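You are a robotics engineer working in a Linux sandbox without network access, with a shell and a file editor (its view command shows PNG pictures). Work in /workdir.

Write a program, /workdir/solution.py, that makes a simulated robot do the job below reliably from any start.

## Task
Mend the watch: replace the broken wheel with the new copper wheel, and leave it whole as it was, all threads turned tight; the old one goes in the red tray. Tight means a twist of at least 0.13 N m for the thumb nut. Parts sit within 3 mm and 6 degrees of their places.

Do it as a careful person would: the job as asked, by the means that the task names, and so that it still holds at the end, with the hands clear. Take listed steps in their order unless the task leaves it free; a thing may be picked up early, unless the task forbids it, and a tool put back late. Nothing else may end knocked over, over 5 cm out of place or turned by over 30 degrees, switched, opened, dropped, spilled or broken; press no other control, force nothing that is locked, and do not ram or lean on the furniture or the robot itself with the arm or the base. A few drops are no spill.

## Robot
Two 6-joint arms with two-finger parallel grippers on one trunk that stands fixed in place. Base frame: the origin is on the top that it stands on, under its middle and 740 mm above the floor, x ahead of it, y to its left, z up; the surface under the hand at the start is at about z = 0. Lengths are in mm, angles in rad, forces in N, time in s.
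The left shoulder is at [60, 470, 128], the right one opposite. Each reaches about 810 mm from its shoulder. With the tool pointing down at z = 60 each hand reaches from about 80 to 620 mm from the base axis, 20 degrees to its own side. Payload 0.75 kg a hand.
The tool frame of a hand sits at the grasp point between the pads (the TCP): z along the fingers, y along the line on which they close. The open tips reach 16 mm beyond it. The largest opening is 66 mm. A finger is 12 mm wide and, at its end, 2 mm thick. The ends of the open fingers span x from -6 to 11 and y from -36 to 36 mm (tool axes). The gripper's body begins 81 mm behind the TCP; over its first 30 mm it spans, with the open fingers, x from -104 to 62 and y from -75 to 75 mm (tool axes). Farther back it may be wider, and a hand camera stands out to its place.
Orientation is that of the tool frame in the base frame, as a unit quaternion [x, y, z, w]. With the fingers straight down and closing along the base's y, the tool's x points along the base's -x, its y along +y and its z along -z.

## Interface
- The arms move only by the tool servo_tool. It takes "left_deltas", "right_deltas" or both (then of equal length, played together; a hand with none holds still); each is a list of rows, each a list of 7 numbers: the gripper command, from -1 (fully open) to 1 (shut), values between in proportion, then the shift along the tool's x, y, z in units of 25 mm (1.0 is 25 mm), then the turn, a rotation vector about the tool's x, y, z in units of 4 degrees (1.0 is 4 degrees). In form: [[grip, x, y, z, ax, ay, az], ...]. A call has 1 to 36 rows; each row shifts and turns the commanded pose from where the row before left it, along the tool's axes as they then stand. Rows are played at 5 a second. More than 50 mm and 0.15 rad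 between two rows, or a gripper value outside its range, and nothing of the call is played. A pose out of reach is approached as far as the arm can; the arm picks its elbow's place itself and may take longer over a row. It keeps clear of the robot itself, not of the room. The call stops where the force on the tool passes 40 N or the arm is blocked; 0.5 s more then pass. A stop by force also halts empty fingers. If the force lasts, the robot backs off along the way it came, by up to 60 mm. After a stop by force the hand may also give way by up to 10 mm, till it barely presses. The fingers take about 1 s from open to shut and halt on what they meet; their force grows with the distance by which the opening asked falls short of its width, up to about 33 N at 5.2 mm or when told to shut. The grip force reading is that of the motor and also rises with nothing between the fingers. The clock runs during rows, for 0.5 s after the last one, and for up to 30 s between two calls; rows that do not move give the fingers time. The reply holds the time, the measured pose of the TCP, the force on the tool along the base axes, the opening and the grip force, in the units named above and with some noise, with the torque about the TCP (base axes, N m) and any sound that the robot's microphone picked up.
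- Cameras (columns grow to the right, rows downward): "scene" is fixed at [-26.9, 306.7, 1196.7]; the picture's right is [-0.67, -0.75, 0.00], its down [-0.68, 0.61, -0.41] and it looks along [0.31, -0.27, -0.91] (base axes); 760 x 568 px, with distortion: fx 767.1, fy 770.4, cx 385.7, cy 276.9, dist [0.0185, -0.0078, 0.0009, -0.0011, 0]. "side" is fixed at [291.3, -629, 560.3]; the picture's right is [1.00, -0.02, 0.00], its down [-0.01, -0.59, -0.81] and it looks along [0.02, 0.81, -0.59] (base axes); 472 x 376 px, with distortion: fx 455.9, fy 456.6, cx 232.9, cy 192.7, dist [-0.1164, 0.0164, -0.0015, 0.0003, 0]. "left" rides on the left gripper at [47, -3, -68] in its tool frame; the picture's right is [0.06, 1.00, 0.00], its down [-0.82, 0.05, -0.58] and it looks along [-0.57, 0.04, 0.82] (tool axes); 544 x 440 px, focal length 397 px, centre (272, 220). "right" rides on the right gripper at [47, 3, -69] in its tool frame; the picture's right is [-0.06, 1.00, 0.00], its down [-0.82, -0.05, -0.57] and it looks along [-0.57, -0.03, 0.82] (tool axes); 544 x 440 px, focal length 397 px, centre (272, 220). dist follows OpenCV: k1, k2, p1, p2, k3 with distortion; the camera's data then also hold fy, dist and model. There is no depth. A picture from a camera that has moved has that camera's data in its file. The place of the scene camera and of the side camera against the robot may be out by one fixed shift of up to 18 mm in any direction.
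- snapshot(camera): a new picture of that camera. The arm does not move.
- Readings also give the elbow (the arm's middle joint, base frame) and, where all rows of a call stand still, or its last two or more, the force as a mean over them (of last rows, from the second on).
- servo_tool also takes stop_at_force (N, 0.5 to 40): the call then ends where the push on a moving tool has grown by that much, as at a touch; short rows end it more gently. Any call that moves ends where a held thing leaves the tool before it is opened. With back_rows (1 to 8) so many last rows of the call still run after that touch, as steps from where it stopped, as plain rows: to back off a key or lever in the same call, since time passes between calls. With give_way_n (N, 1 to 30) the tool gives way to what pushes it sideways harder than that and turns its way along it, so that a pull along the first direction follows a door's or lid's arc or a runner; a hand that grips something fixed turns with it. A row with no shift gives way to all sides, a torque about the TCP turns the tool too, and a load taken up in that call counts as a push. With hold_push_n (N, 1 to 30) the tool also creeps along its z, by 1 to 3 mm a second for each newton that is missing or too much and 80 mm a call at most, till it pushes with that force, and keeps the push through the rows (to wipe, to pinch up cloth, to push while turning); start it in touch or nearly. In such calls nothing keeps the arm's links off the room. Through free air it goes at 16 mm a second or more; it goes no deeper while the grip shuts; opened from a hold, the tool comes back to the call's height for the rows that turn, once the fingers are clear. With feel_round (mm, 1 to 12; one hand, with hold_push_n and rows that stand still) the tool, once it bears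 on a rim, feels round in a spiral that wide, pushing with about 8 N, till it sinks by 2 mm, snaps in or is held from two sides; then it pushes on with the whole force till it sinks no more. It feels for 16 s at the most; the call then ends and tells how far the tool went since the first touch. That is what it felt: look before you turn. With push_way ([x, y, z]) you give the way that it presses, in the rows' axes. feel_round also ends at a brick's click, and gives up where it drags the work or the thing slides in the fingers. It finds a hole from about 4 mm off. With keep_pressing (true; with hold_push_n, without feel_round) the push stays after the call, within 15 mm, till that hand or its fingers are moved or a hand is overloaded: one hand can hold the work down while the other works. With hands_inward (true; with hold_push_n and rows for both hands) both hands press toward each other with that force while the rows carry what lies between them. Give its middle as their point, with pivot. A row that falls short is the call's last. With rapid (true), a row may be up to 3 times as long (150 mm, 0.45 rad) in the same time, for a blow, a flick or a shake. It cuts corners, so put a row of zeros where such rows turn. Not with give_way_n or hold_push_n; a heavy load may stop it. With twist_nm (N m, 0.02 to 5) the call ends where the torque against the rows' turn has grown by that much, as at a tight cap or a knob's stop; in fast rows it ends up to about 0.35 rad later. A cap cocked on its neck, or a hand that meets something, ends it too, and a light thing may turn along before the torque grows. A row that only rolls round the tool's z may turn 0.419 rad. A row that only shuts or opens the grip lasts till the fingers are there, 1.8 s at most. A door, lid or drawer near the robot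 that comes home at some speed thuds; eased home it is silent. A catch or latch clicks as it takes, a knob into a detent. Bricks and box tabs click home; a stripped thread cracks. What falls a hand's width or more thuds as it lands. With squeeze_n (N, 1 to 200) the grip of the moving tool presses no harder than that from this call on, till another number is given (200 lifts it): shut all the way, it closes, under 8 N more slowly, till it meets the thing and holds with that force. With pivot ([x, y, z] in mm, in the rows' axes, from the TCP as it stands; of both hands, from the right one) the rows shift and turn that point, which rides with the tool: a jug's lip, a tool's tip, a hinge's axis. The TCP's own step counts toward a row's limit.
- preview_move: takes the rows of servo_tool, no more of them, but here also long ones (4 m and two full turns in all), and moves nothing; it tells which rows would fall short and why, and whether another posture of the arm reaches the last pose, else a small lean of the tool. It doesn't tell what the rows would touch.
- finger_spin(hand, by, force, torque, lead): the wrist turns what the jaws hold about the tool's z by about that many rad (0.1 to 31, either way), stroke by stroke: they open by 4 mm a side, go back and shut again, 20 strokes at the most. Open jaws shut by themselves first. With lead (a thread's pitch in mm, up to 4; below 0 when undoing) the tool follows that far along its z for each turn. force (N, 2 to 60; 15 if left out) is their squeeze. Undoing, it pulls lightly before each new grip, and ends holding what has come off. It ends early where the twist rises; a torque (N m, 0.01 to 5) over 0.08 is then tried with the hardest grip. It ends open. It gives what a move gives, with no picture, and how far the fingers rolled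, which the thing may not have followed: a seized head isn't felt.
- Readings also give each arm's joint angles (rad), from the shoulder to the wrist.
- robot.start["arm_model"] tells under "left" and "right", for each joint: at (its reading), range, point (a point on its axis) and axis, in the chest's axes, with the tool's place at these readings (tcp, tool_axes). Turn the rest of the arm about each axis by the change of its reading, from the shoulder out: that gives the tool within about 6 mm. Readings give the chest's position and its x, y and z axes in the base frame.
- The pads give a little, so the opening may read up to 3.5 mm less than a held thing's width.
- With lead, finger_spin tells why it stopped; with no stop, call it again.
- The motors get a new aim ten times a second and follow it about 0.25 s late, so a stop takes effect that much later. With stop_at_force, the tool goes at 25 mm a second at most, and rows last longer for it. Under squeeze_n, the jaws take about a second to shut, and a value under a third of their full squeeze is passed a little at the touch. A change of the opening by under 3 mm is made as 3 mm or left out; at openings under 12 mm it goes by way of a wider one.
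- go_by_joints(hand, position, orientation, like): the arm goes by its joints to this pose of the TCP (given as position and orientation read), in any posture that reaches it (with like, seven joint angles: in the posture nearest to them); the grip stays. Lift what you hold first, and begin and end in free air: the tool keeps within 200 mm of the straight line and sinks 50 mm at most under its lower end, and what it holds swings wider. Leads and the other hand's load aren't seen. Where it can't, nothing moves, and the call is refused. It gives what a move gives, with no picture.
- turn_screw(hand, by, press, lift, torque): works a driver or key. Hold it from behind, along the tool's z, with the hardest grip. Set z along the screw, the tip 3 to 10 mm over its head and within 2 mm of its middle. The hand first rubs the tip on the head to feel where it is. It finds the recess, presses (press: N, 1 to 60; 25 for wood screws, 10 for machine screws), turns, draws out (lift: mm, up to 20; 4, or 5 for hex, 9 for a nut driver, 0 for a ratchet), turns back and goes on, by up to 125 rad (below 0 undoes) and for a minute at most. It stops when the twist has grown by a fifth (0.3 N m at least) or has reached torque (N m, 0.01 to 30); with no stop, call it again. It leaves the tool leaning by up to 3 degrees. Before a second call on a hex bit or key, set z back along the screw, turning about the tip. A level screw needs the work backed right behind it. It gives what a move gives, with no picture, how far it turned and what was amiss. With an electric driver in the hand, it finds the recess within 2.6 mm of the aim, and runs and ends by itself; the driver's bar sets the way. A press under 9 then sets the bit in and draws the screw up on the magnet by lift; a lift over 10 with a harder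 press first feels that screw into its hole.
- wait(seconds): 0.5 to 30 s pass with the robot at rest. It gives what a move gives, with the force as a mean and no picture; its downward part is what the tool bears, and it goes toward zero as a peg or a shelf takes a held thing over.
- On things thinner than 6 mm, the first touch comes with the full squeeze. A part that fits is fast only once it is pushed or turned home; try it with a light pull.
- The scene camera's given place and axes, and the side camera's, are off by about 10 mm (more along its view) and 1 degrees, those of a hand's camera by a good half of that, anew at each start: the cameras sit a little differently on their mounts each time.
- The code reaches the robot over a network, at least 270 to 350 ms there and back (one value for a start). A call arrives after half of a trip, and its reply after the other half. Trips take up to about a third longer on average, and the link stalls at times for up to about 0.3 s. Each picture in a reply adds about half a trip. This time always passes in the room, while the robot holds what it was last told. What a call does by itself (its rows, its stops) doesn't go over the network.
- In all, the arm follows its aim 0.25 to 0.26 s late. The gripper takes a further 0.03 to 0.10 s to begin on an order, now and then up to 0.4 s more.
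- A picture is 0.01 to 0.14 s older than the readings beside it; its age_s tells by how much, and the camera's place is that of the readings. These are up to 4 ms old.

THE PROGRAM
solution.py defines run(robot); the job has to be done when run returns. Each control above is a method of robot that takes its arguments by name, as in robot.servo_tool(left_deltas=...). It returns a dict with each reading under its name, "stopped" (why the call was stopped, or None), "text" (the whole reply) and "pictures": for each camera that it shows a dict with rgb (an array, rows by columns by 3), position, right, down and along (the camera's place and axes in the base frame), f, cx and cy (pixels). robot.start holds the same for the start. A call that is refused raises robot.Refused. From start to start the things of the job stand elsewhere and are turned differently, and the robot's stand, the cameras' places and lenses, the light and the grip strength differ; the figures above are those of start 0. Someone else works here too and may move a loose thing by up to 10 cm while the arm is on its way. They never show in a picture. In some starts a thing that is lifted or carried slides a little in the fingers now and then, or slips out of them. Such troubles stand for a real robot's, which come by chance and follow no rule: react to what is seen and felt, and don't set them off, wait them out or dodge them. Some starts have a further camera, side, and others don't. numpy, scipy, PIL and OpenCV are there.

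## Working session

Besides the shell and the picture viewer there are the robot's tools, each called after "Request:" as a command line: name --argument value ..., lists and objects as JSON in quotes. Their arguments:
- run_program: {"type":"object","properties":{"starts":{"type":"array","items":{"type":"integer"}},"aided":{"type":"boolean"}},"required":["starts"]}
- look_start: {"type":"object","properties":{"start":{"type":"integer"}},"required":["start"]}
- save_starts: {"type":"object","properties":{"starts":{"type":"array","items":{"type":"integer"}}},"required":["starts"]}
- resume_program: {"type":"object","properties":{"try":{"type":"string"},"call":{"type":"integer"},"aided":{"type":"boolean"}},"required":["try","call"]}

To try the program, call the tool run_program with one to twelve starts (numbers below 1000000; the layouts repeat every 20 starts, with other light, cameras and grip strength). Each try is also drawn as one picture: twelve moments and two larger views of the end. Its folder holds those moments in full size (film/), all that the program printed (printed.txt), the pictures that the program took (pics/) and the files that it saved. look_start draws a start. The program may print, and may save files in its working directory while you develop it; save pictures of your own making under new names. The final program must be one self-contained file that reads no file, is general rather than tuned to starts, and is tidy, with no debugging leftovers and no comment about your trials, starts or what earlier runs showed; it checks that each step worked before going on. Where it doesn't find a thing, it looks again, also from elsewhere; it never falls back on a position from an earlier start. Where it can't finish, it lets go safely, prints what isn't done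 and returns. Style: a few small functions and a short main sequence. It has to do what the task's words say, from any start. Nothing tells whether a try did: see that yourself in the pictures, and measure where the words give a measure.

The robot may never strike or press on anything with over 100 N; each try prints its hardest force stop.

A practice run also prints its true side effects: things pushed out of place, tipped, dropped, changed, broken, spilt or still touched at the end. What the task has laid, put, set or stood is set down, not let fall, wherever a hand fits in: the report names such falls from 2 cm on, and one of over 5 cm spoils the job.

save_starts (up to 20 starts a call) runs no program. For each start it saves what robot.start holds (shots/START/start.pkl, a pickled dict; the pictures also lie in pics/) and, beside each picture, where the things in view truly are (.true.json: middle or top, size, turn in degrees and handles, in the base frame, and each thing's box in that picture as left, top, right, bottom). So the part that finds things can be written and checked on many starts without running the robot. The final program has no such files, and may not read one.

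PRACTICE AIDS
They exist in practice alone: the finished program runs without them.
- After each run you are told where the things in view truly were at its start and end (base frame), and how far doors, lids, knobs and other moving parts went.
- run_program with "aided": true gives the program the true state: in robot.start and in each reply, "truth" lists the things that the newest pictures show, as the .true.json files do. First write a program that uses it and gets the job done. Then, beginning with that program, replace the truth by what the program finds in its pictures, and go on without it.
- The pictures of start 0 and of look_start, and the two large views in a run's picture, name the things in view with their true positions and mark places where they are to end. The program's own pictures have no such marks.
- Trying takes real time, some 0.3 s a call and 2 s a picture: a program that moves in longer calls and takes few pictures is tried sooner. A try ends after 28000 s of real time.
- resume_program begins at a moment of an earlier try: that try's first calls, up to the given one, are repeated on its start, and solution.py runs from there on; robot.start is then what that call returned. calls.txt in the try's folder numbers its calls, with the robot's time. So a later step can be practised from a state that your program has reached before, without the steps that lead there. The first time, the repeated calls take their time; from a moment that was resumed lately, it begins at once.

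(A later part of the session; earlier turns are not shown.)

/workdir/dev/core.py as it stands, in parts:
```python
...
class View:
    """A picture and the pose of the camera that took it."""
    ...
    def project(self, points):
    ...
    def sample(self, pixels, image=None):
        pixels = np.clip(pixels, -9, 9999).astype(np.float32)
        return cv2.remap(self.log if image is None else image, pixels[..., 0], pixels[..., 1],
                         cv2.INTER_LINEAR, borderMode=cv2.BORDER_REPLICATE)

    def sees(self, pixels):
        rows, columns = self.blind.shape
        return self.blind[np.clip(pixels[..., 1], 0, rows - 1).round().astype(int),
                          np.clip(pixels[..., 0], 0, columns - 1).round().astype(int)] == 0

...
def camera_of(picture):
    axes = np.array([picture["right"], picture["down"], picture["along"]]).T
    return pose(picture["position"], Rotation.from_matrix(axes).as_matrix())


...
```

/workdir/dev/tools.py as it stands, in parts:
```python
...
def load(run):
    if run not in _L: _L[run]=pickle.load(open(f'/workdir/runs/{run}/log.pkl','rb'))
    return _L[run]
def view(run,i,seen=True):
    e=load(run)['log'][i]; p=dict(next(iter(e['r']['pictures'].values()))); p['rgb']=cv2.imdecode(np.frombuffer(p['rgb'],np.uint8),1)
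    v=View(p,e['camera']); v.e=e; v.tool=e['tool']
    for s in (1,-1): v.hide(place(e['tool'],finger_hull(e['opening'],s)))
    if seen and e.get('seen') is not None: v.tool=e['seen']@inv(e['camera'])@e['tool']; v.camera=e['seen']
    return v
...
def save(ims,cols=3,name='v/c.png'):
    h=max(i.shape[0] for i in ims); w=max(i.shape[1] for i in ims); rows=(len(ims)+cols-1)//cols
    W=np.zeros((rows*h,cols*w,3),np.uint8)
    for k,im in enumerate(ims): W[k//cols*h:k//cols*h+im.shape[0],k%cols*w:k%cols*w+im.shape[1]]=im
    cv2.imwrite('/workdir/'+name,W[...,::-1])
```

```bash
cd /workdir; cat dev/devlog.py dev/x_common.py dev/mk.py dev/tools.py dev/sheet.py dev/e10.py dev/t7.py
```

```text
# ================= development only =================
import pickle, sys, traceback, base64, zlib
np.set_printoptions(linewidth=220, suppress=True, precision=2)
LOG = []
CALL0 = 0
NOTES = []
class Spy:
    def __init__(s, robot):
        s.robot = robot; s.start = robot.start; s.Refused = robot.Refused; s.tag = ''
    def __getattr__(s, name):
        def call(**kw):
            r = getattr(s.robot, name)(**kw)
            k = dict(r); k['pictures'] = {c: {**p, 'rgb': cv2.imencode('.png', p['rgb'])[1].tobytes()} for c, p in r.get('pictures', {}).items()}
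            f = sys._getframe(1); st = []
            while f and len(st) < 8: st.append(f.f_code.co_name); f = f.f_back
            LOG.append(dict(name=name, kw=kw, r=k, tag=s.tag, stack=st))
            return r
        return call
def extra(r):
    std = ('time', 'left_', 'right_', 'chest', 'left joints', 'right joints', 'truth')
    return ' | '.join(l for l in r['text'].split('\n') if l and not l.startswith(std))
def rep(a, tag=''):
    r = a.reply; t = a.tool; s = a.side
    print(CALL0 + len(LOG), tag, s[0], 't%.0f' % r['time'], 'tips', place(t, (0, 0, TIP)), 'lean', np.degrees(gap(pointing_down((0,0,0), heading(t) + 180), t)[3:5]), 'yaw %.1f' % wrap(heading(t) + 180),
          'cmd-', gap(a.reading, a.command)[:3], 'F', r[s + '_contact_force'], 'Tz', r[s + '_wrist_torque'][2], 'o', a.opening, r[s + '_gripper_force'], extra(r), flush=True)
def truth(robot, name):
    for e in LOG[::-1] + [dict(r=robot.start)]:
        T = [t for t in e['r'].get('truth', []) if t['name'] == name]
        if T: return [(t['centre'], t['yaw'], t['tilt']) for t in T]
_look = Arm.look
def look(self):
    v = _look(self); LOG[-1].update(camera=v.camera.copy(), tool=self.tool, opening=self.opening, joints=self.joints, mount=self.mount); v.entry = LOG[-1]; return v
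Arm.look = look
STATE = {}
def keep(*objs):
    STATE[CALL0 + len(LOG)] = pickle.dumps([{k: v for k, v in o.__dict__.items() if k not in ('robot', 'reply')} for o in objs])
def restore(robot, blob, *classes):
    out = []
    for c, d in zip(classes, pickle.loads(zlib.decompress(base64.b64decode(blob)))):
        o = c.__new__(c); o.__dict__.update(d); o.robot = robot
        if c is Arm and 'signs' not in d: o.signs = np.ones(6)
        if c is Arm and 'offsets' not in d: o.offsets = o.errors[:6]; o.doubt = spread([.005] * 6, 2, 2, 1, .003, .003, .01, [.008] * 3)
        if c is Arm: o.note(robot.start)
        out.append(o)
    return out
def run(robot):
    robot = Spy(robot)
    try: main(robot)
    finally: pickle.dump(dict(start=robot.start, log=LOG, state=STATE, notes=NOTES), open('log.pkl', 'wb'))
def sight_dial(a, first=False):
    v = a.look(); t = a.tool
    ok = a.sight(v, DIAL_FAR if first else DIAL_NEAR)
    print('   sight', len(LOG) - 1, ok, gap(t, a.tool) * [1, 1, 1, 57, 57, 57]); v.entry['seen'] = v.camera.copy() if ok else None
    return v
def tipsz(a): return place(a.tool, (0, 0, TIP))[2]
def at(xy, z, yaw, off=2.5): return pointing_down(np.r_[xy[:2], z] + polar(off, yaw), yaw)
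def take(robot, a, name, xy, z, top, yaw, width, off=2.5):
    robot.tag = name
    a.grip = 1 - (width + 14) / 33
    a.go(at(xy, top + 14, yaw, off)); sight_dial(a)
    a.settle(at(xy, top + 4, yaw, off)); rep(a, 'over')
    a.settle(at(xy, z, yaw, off), tries=2); rep(a, 'at')
def lift(robot, a, name, h):
    a.glide(raised(a.tool, 8), free=False); rep(a, 'lift'); a.look(); print(truth(robot, name))
    a.glide(raised(a.tool, h), free=False); rep(a, 'lift'); sight_dial(a); print(truth(robot, name))
def park(robot, a, name, xy, yaw, zt, width):
    a.go(raised(a.tool, 95 - tipsz(a)))
    a.go(at(xy, 95, yaw)); a.go(at(xy, 20, yaw)); a.look(); rep(a, 'overpark')
    a.glide(at(xy, zt + 4, yaw)); rep(a, 'near')
    a.glide(at(xy, zt - 4, yaw), free=False); rep(a, 'down'); a.look(); print(truth(robot, name))
    a.set_opening(width + 14); rep(a, 'open')
    a.glide(raised(a.tool, 20)); a.look(); print(truth(robot, name))
    a.go(raised(a.tool, 70)); a.look()
import sys,pickle,zlib,base64
exp=sys.argv[1]
src=''.join(open('/workdir/dev/'+f).read()+'\n' for f in ['core.py','devlog.py','x_common.py',exp+'.py'])
if len(sys.argv)>2:
    d=pickle.load(open('/workdir/runs/'+sys.argv[2]+'/log.pkl','rb'))
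    k=int(sys.argv[3]); print('kept at',list(d['state']))
    src+='BLOB=%r\nCALL0=%d\n'%(base64.b64encode(zlib.compress(d['state'][k])).decode(),k)
open('/workdir/solution.py','w').write(src)
compile(src,'s','exec')
import sys,pickle; sys.path.insert(0,'/workdir/dev')
from core import *
np.set_printoptions(linewidth=220, suppress=True, precision=2)
_L={}
def load(run):
    if run not in _L: _L[run]=pickle.load(open(f'/workdir/runs/{run}/log.pkl','rb'))
    return _L[run]
def view(run,i,seen=True):
    e=load(run)['log'][i]; p=dict(next(iter(e['r']['pictures'].values()))); p['rgb']=cv2.imdecode(np.frombuffer(p['rgb'],np.uint8),1)
    v=View(p,e['camera']); v.e=e; v.tool=e['tool']
    for s in (1,-1): v.hide(place(e['tool'],finger_hull(e['opening'],s)))
    if seen and e.get('seen') is not None: v.tool=e['seen']@inv(e['camera'])@e['tool']; v.camera=e['seen']
    return v
def rect(v,c,z,r,size=600,gain=1.3,grid=5):
    u=(np.arange(size)-size/2+.5)*2*r/size
    P=np.stack([c[0]-u[:,None]+0*u[None],c[1]-u[None]+0*u[:,None],np.full((size,size),z)],-1)
    px=v.project(P).astype(np.float32)
    im=cv2.remap(v.rgb,px[...,0],px[...,1],cv2.INTER_CUBIC)
    im=(255*(im/255.)**(1/gain)).astype(np.uint8)
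    if grid:
        for x in np.arange(-int(r/grid)*grid,r+.1,grid):
            for y in np.arange(-int(r/grid)*grid,r+.1,grid):
                cv2.circle(im,(int(size/2+x*size/2/r),int(size/2+y*size/2/r)),2 if x==0 and y==0 else 1,(0,255,255),-1)
    return im
def overlay(v,frame,shape,scale=2,box=None,gain=1.3,dots=True):
    curves=shape(place(inv(frame),v.camera[:3,3])) if callable(shape) else shape
    im=(255*(v.rgb/255.)**(1/gain)).astype(np.uint8)
    x0,y0=0,0
    if box is not None:
        x0,y0=int(box[0]-box[2]),int(box[1]-box[2]); M=np.array([[1.,0,-x0],[0,1,-y0]]); im=cv2.warpAffine(im,M,(2*box[2],2*box[2]))
    im=cv2.resize(im,None,fx=scale,fy=scale,interpolation=cv2.INTER_CUBIC)
    for c in curves:
        pts,finds,nor,ok=find_edges(v,frame,c,1.5)
        if not len(pts): continue
        px=v.project(place(frame,pts))
        good=ok&(abs(((finds-px)*nor).sum(1))<1)
        for p,g in zip(px,good): cv2.circle(im,tuple(((p-[x0,y0]+.5)*scale*16-8).astype(int).tolist()),16,(0,255,0) if g else (255,0,255),-1,cv2.LINE_AA,4)
    return im
def save(ims,cols=3,name='v/c.png'):
    h=max(i.shape[0] for i in ims); w=max(i.shape[1] for i in ims); rows=(len(ims)+cols-1)//cols
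    W=np.zeros((rows*h,cols*w,3),np.uint8)
    for k,im in enumerate(ims): W[k//cols*h:k//cols*h+im.shape[0],k%cols*w:k%cols*w+im.shape[1]]=im
    cv2.imwrite('/workdir/'+name,W[...,::-1])
import pickle,sys,numpy as np,cv2
def pics(run):
    d=pickle.load(open(f'{run}/log.pkl','rb'))
    out=[]
    for i,e in enumerate(d['log']):
        for c,p in e['r'].get('pictures',{}).items():
            im=p['rgb']
            if isinstance(im,bytes): im=cv2.imdecode(np.frombuffer(im,np.uint8),1)
            out.append((i,e.get('tag',''),c,im))
    return out
def sheet(items,name,cols=3,scale=1.0):
    w,h=int(544*scale),int(440*scale)
    rows=(len(items)+cols-1)//cols
    W=np.zeros((rows*h,cols*w,3),np.uint8)
    for k,(i,tag,c,im) in enumerate(items):
        im=cv2.resize(im,(w,h),interpolation=cv2.INTER_AREA if scale<1 else cv2.INTER_CUBIC).copy()
        cv2.putText(im,f'{i} {tag}',(4,h-8),0,0.55,(0,255,0),1,cv2.LINE_AA)
        W[k//cols*h:k//cols*h+h,k%cols*w:k%cols*w+w]=im
    cv2.imwrite(name,W[...,::-1])
if __name__=='__main__':
    P=pics(sys.argv[1])
    print(' '.join(f'{i}:{t}' for i,t,c,_ in P)) if len(sys.argv)<3 else None
    if len(sys.argv)>2:
        sel=sys.argv[2]
        if ':' in sel:
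            a,b=map(int,sel.split(':')); P=[p for p in P if a<=p[0]<=b]
        elif sel!='all':
            s=list(map(int,sel.split(','))); P=[p for p in P if p[0] in s]
        sheet(P,'v/s.png',int(sys.argv[3]) if len(sys.argv)>3 else 3,float(sys.argv[4]) if len(sys.argv)>4 else 1)
def main(robot):
    c = truth(robot, 'dial ring')[0][0]; W = pose((c[0], c[1], 0))
    L, R = Arm(robot, 'left', W), Arm(robot, 'right', W)
    for a in (L, R): print(a.find_mount(robot.start['pictures'][a.side]), gap(a.given_mount, a.mount))
    rest = {L: inv(W) @ pointing_down((320, 500, 190), 0), R: inv(W) @ pointing_down((320, -500, 190), 0)}
    for a in (L, R): a.go(rest[a], 40); rep(a, 'rest'); robot.tag = 'rest'; a.look()
    robot.tag = 'scene'; robot.snapshot(camera='scene')
    for a, s in ((L, 1), (R, -1)):
        robot.tag = 'dial'
        a.go(pointing_down((-20, 55 * s, 130), -45 * s), 40); rep(a); sight_dial(a, True)
        a.go(pointing_down((-40, 40 * s, 95), 20 * s), 40); rep(a); sight_dial(a)
        if a is L: a.go(rest[a], 40)
    for name, zs in (('copper wheel', (130, 45)), ('red tray', (130, 50))):
        for z in zs:
            robot.tag = name; t = truth(robot, name); print(name, t)
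            if not t: continue
            p = np.array(t[0][0]) - W[:3, 3]
            a.go(pointing_down((p[0] - 10, p[1], z), 0), 30); rep(a); a.look(); print(truth(robot, name))
        a.go(raised(a.tool, 80))
    a.go(rest[a], 40); robot.tag = 'scene'; robot.snapshot(camera='scene')
import sys,pickle; sys.path.insert(0,'/workdir/dev')
from core import *
np.set_printoptions(linewidth=220, suppress=True, precision=2)
class Replay:
    def __init__(s,d): s.start=d['start']
    def snapshot(s,camera):
        p=dict(s.e['r']['pictures'][camera]); p['rgb']=cv2.imdecode(np.frombuffer(p['rgb'],np.uint8),1); return {'pictures':{camera:p}}
a=None; first=True
for run,upto in [('009_start0',92),('010_start0',999),('012_start0',100)]:
    d=pickle.load(open(f'runs/{run}/log.pkl','rb'))
    if a is None: R=Replay(d); a=Arm(R,'left',pose((318,60,0))); a.find_mount(R.start['pictures']['left']); m0=a.mount
    for i,e in enumerate(d['log'][:upto]):
        if e['name']!='snapshot': a.note(e['r']); continue
        if 'sight_dial' not in e['stack']: continue
        R.e=e; v=a.look(); t=a.tool; ok=a.sight(v,DIAL_FAR if first else DIAL_NEAR); first=False
        print(run[:3],i,ok,gap(t,a.tool)*[1,1,1,57,57,57],np.degrees(a.offsets),np.degrees(gap(m0,a.mount)[3:]),a.base[:3,3])
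```

View /workdir/start0/pics/000_scene.png

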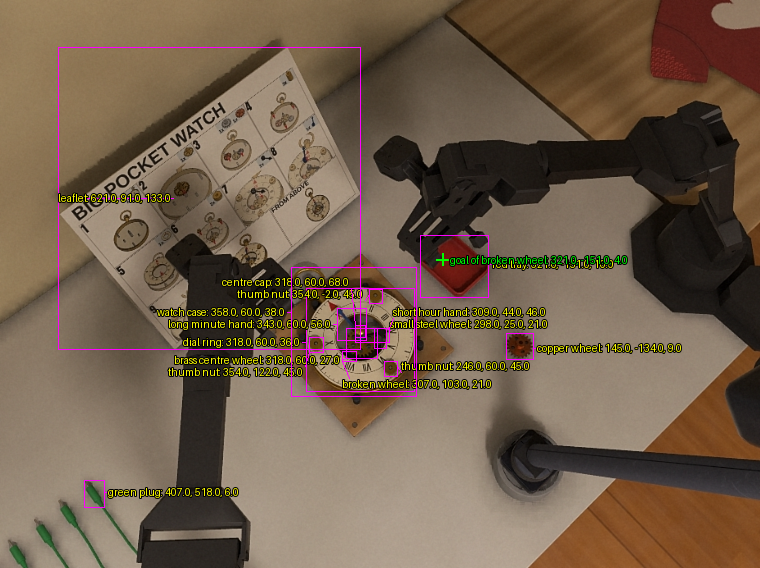

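```bash
cd /workdir; python3 dev/sheet.py runs/013_start0; python3 dev/sheet.py runs/009_start0; python3 dev/sheet.py runs/013_start0 137:155 3 1; python3 -c "
import json
d=json.load(open('shots/0/pics/000_scene.true.json')) if __import__('os').path.exists('shots/0/pics/000_scene.true.json') else None
print(__import__('os').listdir('shots/0/pics'))
for t in d['things']: print(t)
"
```

```text
2:nut60 4:nut60 12:nut60 16:nut60 21:nut60 24:nut180 26:nut180 52:nut180 56:nut180 61:nut180 64:nut-60 66:nut-60 95:nut-60 99:nut-60 104:nut-60 106:nut-60 108:dial 110:dial 116:dial 118:dial 120:dial 122:dial 124:dial 126:dial 130:dial 134:dial 137:open 140:open 143:open 146:open 149:open 152:open 155:open
2: 4: 6: 8:centre cap 16:centre cap 18:centre cap 20:centre cap 24:centre cap 27:centre cap 30:centre cap 32:centre cap 34:long minute hand 39:long minute hand 41:long minute hand 43:long minute hand 47:long minute hand 50:long minute hand 53:long minute hand 55:long minute hand 57:short hour hand 65:short hour hand 67:short hour hand 69:short hour hand 73:short hour hand 76:short hour hand 79:short hour hand 81:short hour hand 83:short hour hand 85:thumb nut 93:thumb nut
['000_scene.png', '000_left.json', '000_left.png', '000_side.true.json', '000_scene.json', '000_scene.true.json', '000_right.true.json', '000_right.png', '000_left.true.json', '000_side.json', '000_right.json', '000_side.png']
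{'name': 'brass centre wheel', 'centre': [318.0, 60.0, 27.0], 'size': [52.0, 52.0, 29.0], 'yaw': -90.0, 'tilt': 0, 'foot_top_z': [12.0, 41.0], 'box': [346, 328, 377, 358]}
{'name': 'copper wheel', 'centre': [145.0, -134.0, 9.0], 'size': [44.0, 44.0, 17.0], 'yaw': -156.0, 'tilt': 0, 'foot_top_z': [0.0, 17.0], 'box': [506, 333, 533, 359]}
{'name': 'small steel wheel', 'centre': [298.0, 25.0, 21.0], 'size': [36.0, 36.0, 17.0], 'yaw': 71.0, 'tilt': 0, 'foot_top_z': [12.0, 29.0], 'box': [374, 328, 386, 348]}
{'name': 'dial ring', 'centre': [318.0, 60.0, 36.0], 'size': [171.0, 173.0, 8.0], 'yaw': -90.0, 'tilt': 0, 'foot_top_z': [32.0, 40.0], 'box': [306, 288, 414, 391]}
{'name': 'short hour hand', 'centre': [309.0, 44.0, 46.0], 'size': [19.0, 55.0, 10.0], 'yaw': 150.0, 'tilt': 0, 'foot_top_z': [41.0, 51.0], 'box': [355, 328, 389, 342]}
{'name': 'long minute hand', 'centre': [343.0, 60.0, 56.0], 'size': [19.0, 68.0, 10.0], 'yaw': -90.0, 'tilt': 0, 'foot_top_z': [51.0, 61.0], 'box': [337, 308, 366, 340]}
{'name': 'thumb nut', 'centre': [354.0, -2.0, 45.0], 'size': [21.0, 21.0, 10.0], 'yaw': -90.0, 'tilt': 0, 'foot_top_z': [40.0, 50.0], 'box': [369, 289, 382, 303]}
{'name': 'thumb nut', 'centre': [354.0, 122.0, 45.0], 'size': [21.0, 21.0, 10.0], 'yaw': -90.0, 'tilt': 0, 'foot_top_z': [40.0, 50.0], 'box': [309, 337, 323, 352]}
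{'name': 'thumb nut', 'centre': [246.0, 60.0, 45.0], 'size': [21.0, 21.0, 10.0], 'yaw': -90.0, 'tilt': 0, 'foot_top_z': [40.0, 50.0], 'box': [384, 361, 397, 376]}
{'name': 'centre cap', 'centre': [318.0, 60.0, 68.0], 'size': [16.0, 16.0, 12.0], 'yaw': -90.0, 'tilt': 0, 'foot_top_z': [62.0, 74.0], 'box': [355, 325, 365, 337]}
{'name': 'broken wheel', 'centre': [307.0, 103.0, 21.0], 'size': [44.0, 44.0, 17.0], 'yaw': -66.0, 'tilt': 0, 'foot_top_z': [12.0, 29.0], 'box': [342, 351, 356, 361]}
{'name': 'watch scrap', 'top': [321.0, -151.0, 4.0], 'size': [94.0, 74.0], 'yaw': 2.0}
{'name': 'watch case', 'centre': [358.0, 60.0, 38.0], 'size': [178.0, 258.0, 60.0], 'yaw': -90.0, 'tilt': 0, 'foot_top_z': [8.0, 68.0], 'box': [291, 267, 416, 396]}
{'name': 'red tray', 'centre': [321.0, -151.0, 10.0], 'size': [100.0, 80.0, 20.0], 'yaw': 2.0, 'tilt': 0, 'foot_top_z': [0.0, 20.0], 'box': [420, 235, 488, 297]}
{'name': 'leaflet', 'centre': [621.0, 91.0, 133.0], 'size': [420.0, 193.0, 265.0], 'yaw': -87.0, 'tilt': 0, 'foot_top_z': [0.0, 265.0], 'box': [58, 47, 360, 349]}
{'name': 'green plug', 'centre': [407.0, 518.0, 6.0], 'size': [12.0, 12.0, 50.0], 'yaw': -90.0, 'tilt': 90, 'foot_top_z': [0.0, 12.0], 'box': [84, 480, 104, 507]}
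```

View /workdir/v/s.png

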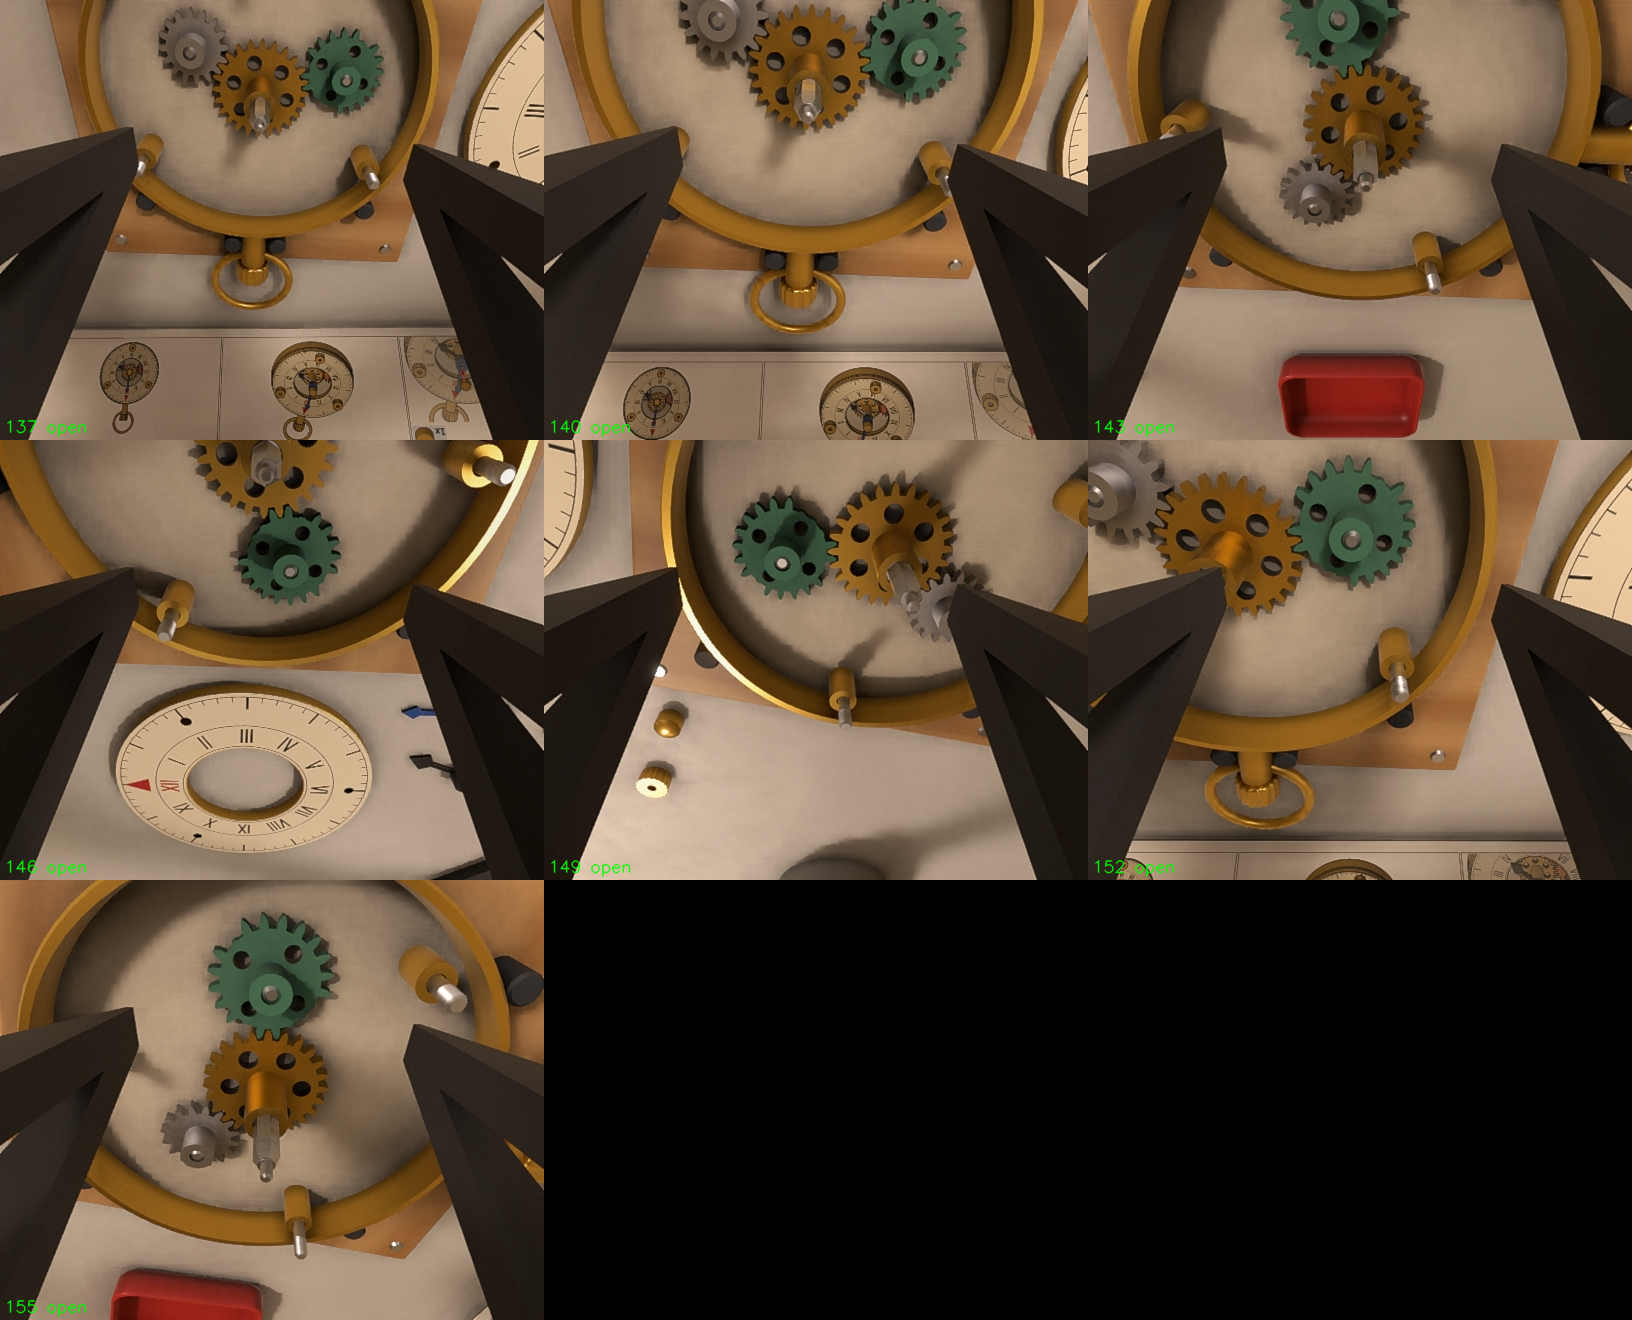

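```bash
cd /workdir; ls v pics | head -60; ls runs/013_start0 runs/014_start1; python3 dev/sheet.py runs/009_start0 16,20,24,27,30,32,39,43,47,50,53,55,65,69,73,76,79,81 6 0.6; cp v/s.png v/s2.png
```

```text
pics:

v:
a.png
b.png
c.png
s.png
runs/013_start0:
calls.txt
film
film.png
log.pkl
pics
printed.txt
solution.py

runs/014_start1:
calls.txt
film
film.png
log.pkl
pics
printed.txt
solution.py
```

View /workdir/v/s2.png

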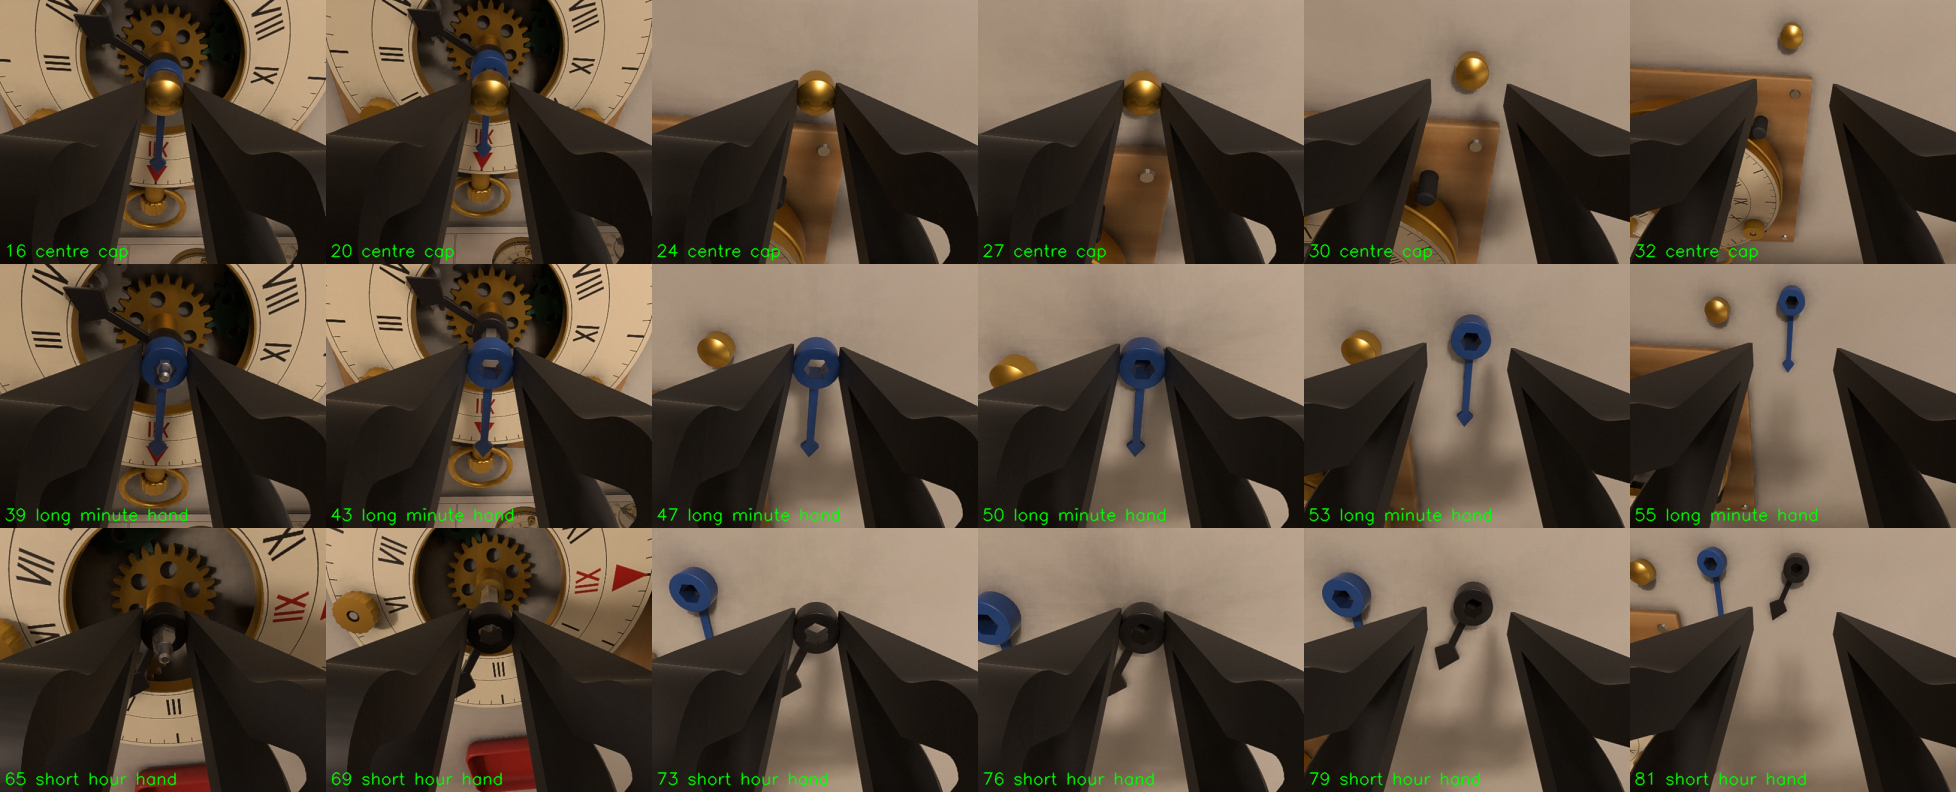

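```bash
cd /workdir; cat > dev/t8.py <<'E'
from tools import *
ims=[]
def crop(run,i,c,r,s):
    v=view(run,i); im=v.rgb[max(0,c[1]-r):c[1]+r,c[0]-r:c[0]+r]; im=(255*(im/255.)**(1/1.5)).astype(np.uint8)
    return cv2.resize(im,None,fx=s,fy=s,interpolation=cv2.INTER_CUBIC)
ims.append(crop('009_start0',24,(272,155),60,4))
ims.append(crop('009_start0',30,(278,120),60,4))
ims.append(crop('009_start0',50,(100,185),60,4))
ims.append(crop('009_start0',53,(275,180),120,2))
ims.append(crop('009_start0',79,(260,160),120,2))
ims.append(crop('013_start0',16,(272,155),60,4))
ims.append(crop('014_start2',17,(272,120),120,2))
ims.append(crop('013_start0',155,(270,120),120,2))
ims.append(crop('013_start0',155,(420,100),60,4))
save(ims,3)
E
cd dev && python3 t8.py
```

```text
(no output)
```

View /workdir/v/c.png

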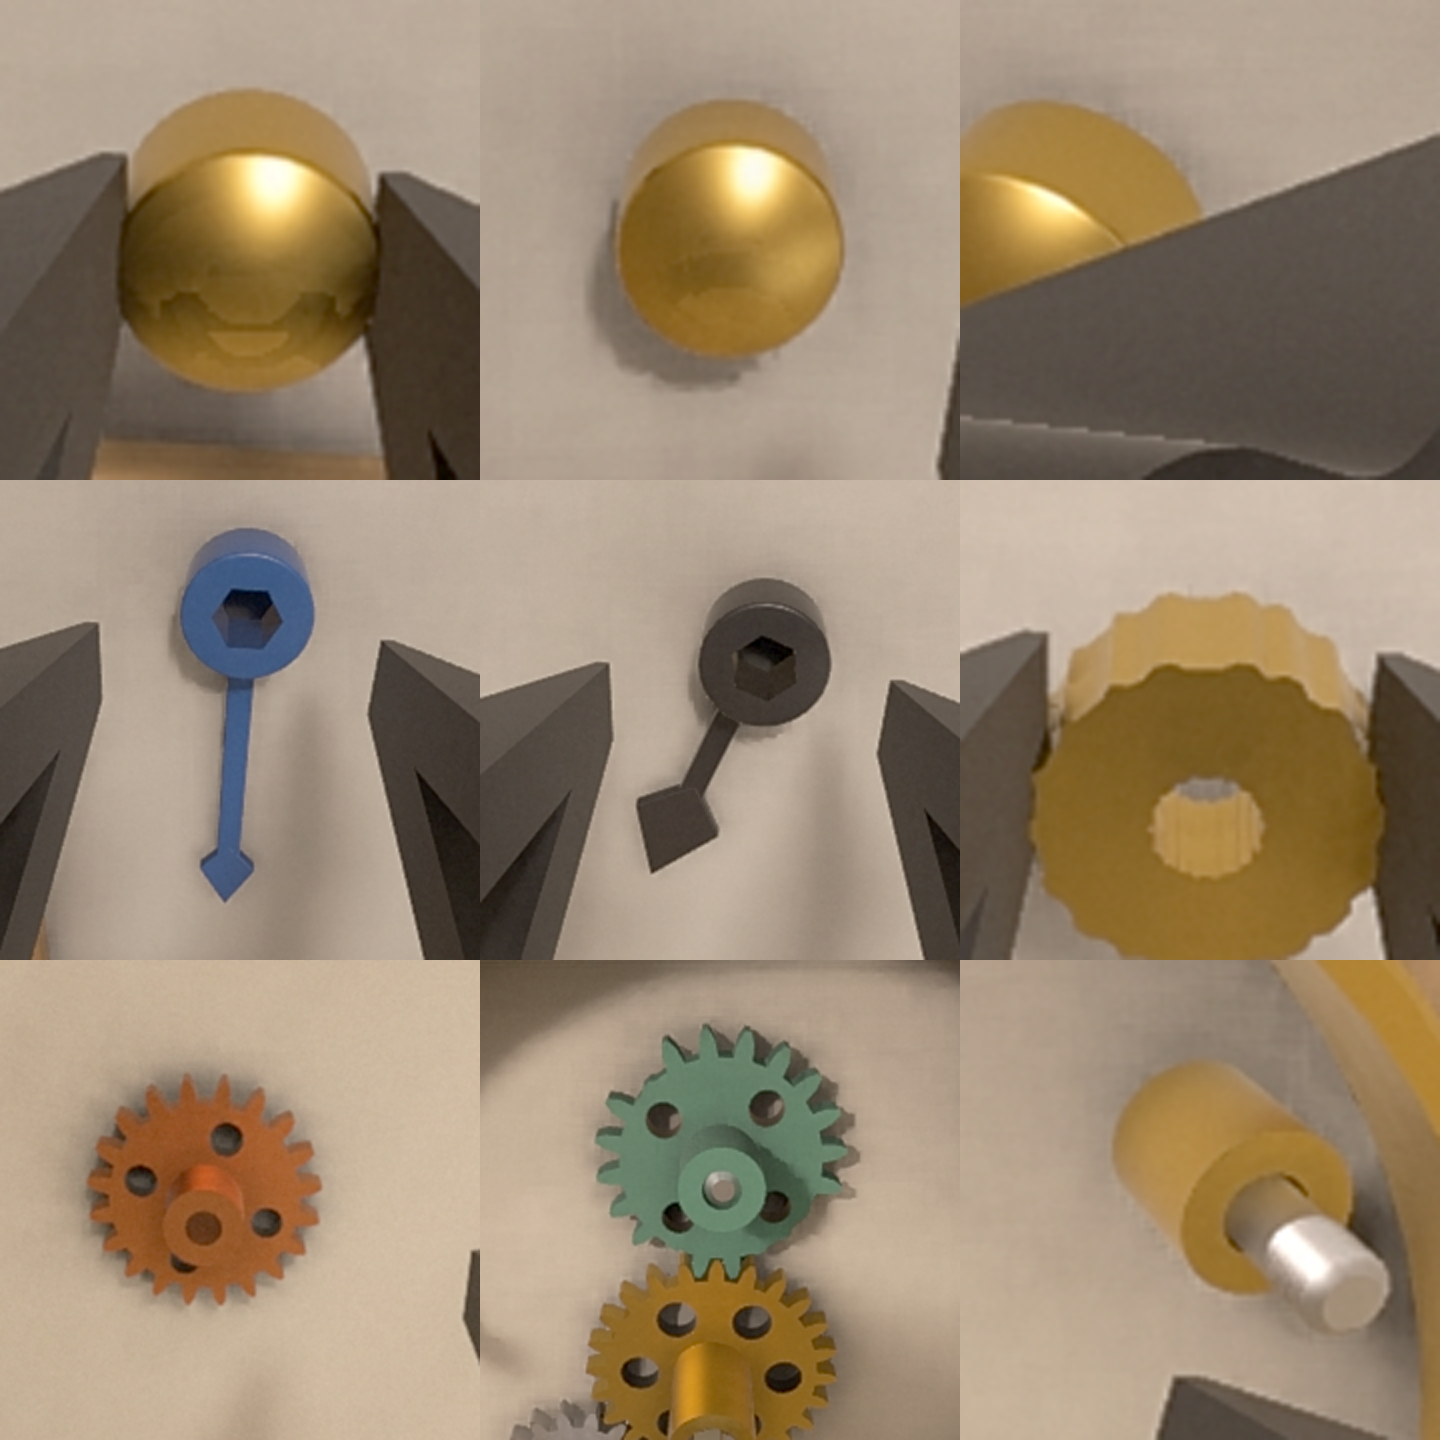

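```bash
cd /workdir; cat > dev/t9.py <<'E'
from tools import *
import json,glob
# colours in scene pictures relative to table median
def sv(run,i):
    e=load(run)['log'][i]; p=dict(e['r']['pictures']['scene']); p['rgb']=cv2.imdecode(np.frombuffer(p['rgb'],np.uint8),1)
    v=View(p,camera_of(p)); v.truth=e['r']['truth']; return v
ims=[]
for s in (1,2,3,4,6,8,9,10,12,13,15,17):
    v=sv(f'014_start{s}',4)
    xs=np.arange(560,-40,-2.); ys=np.arange(420,-460,-2.)
    P=np.stack(np.broadcast_arrays(xs[:,None],ys[None],0.),-1)
    px=v.project(P); im=v.sample(px,v.rgb); im[~v.sees(px)]=0
    ims.append(im)
save(ims,4)
E
cd dev && python3 t9.py
```

```text
(no output)
```

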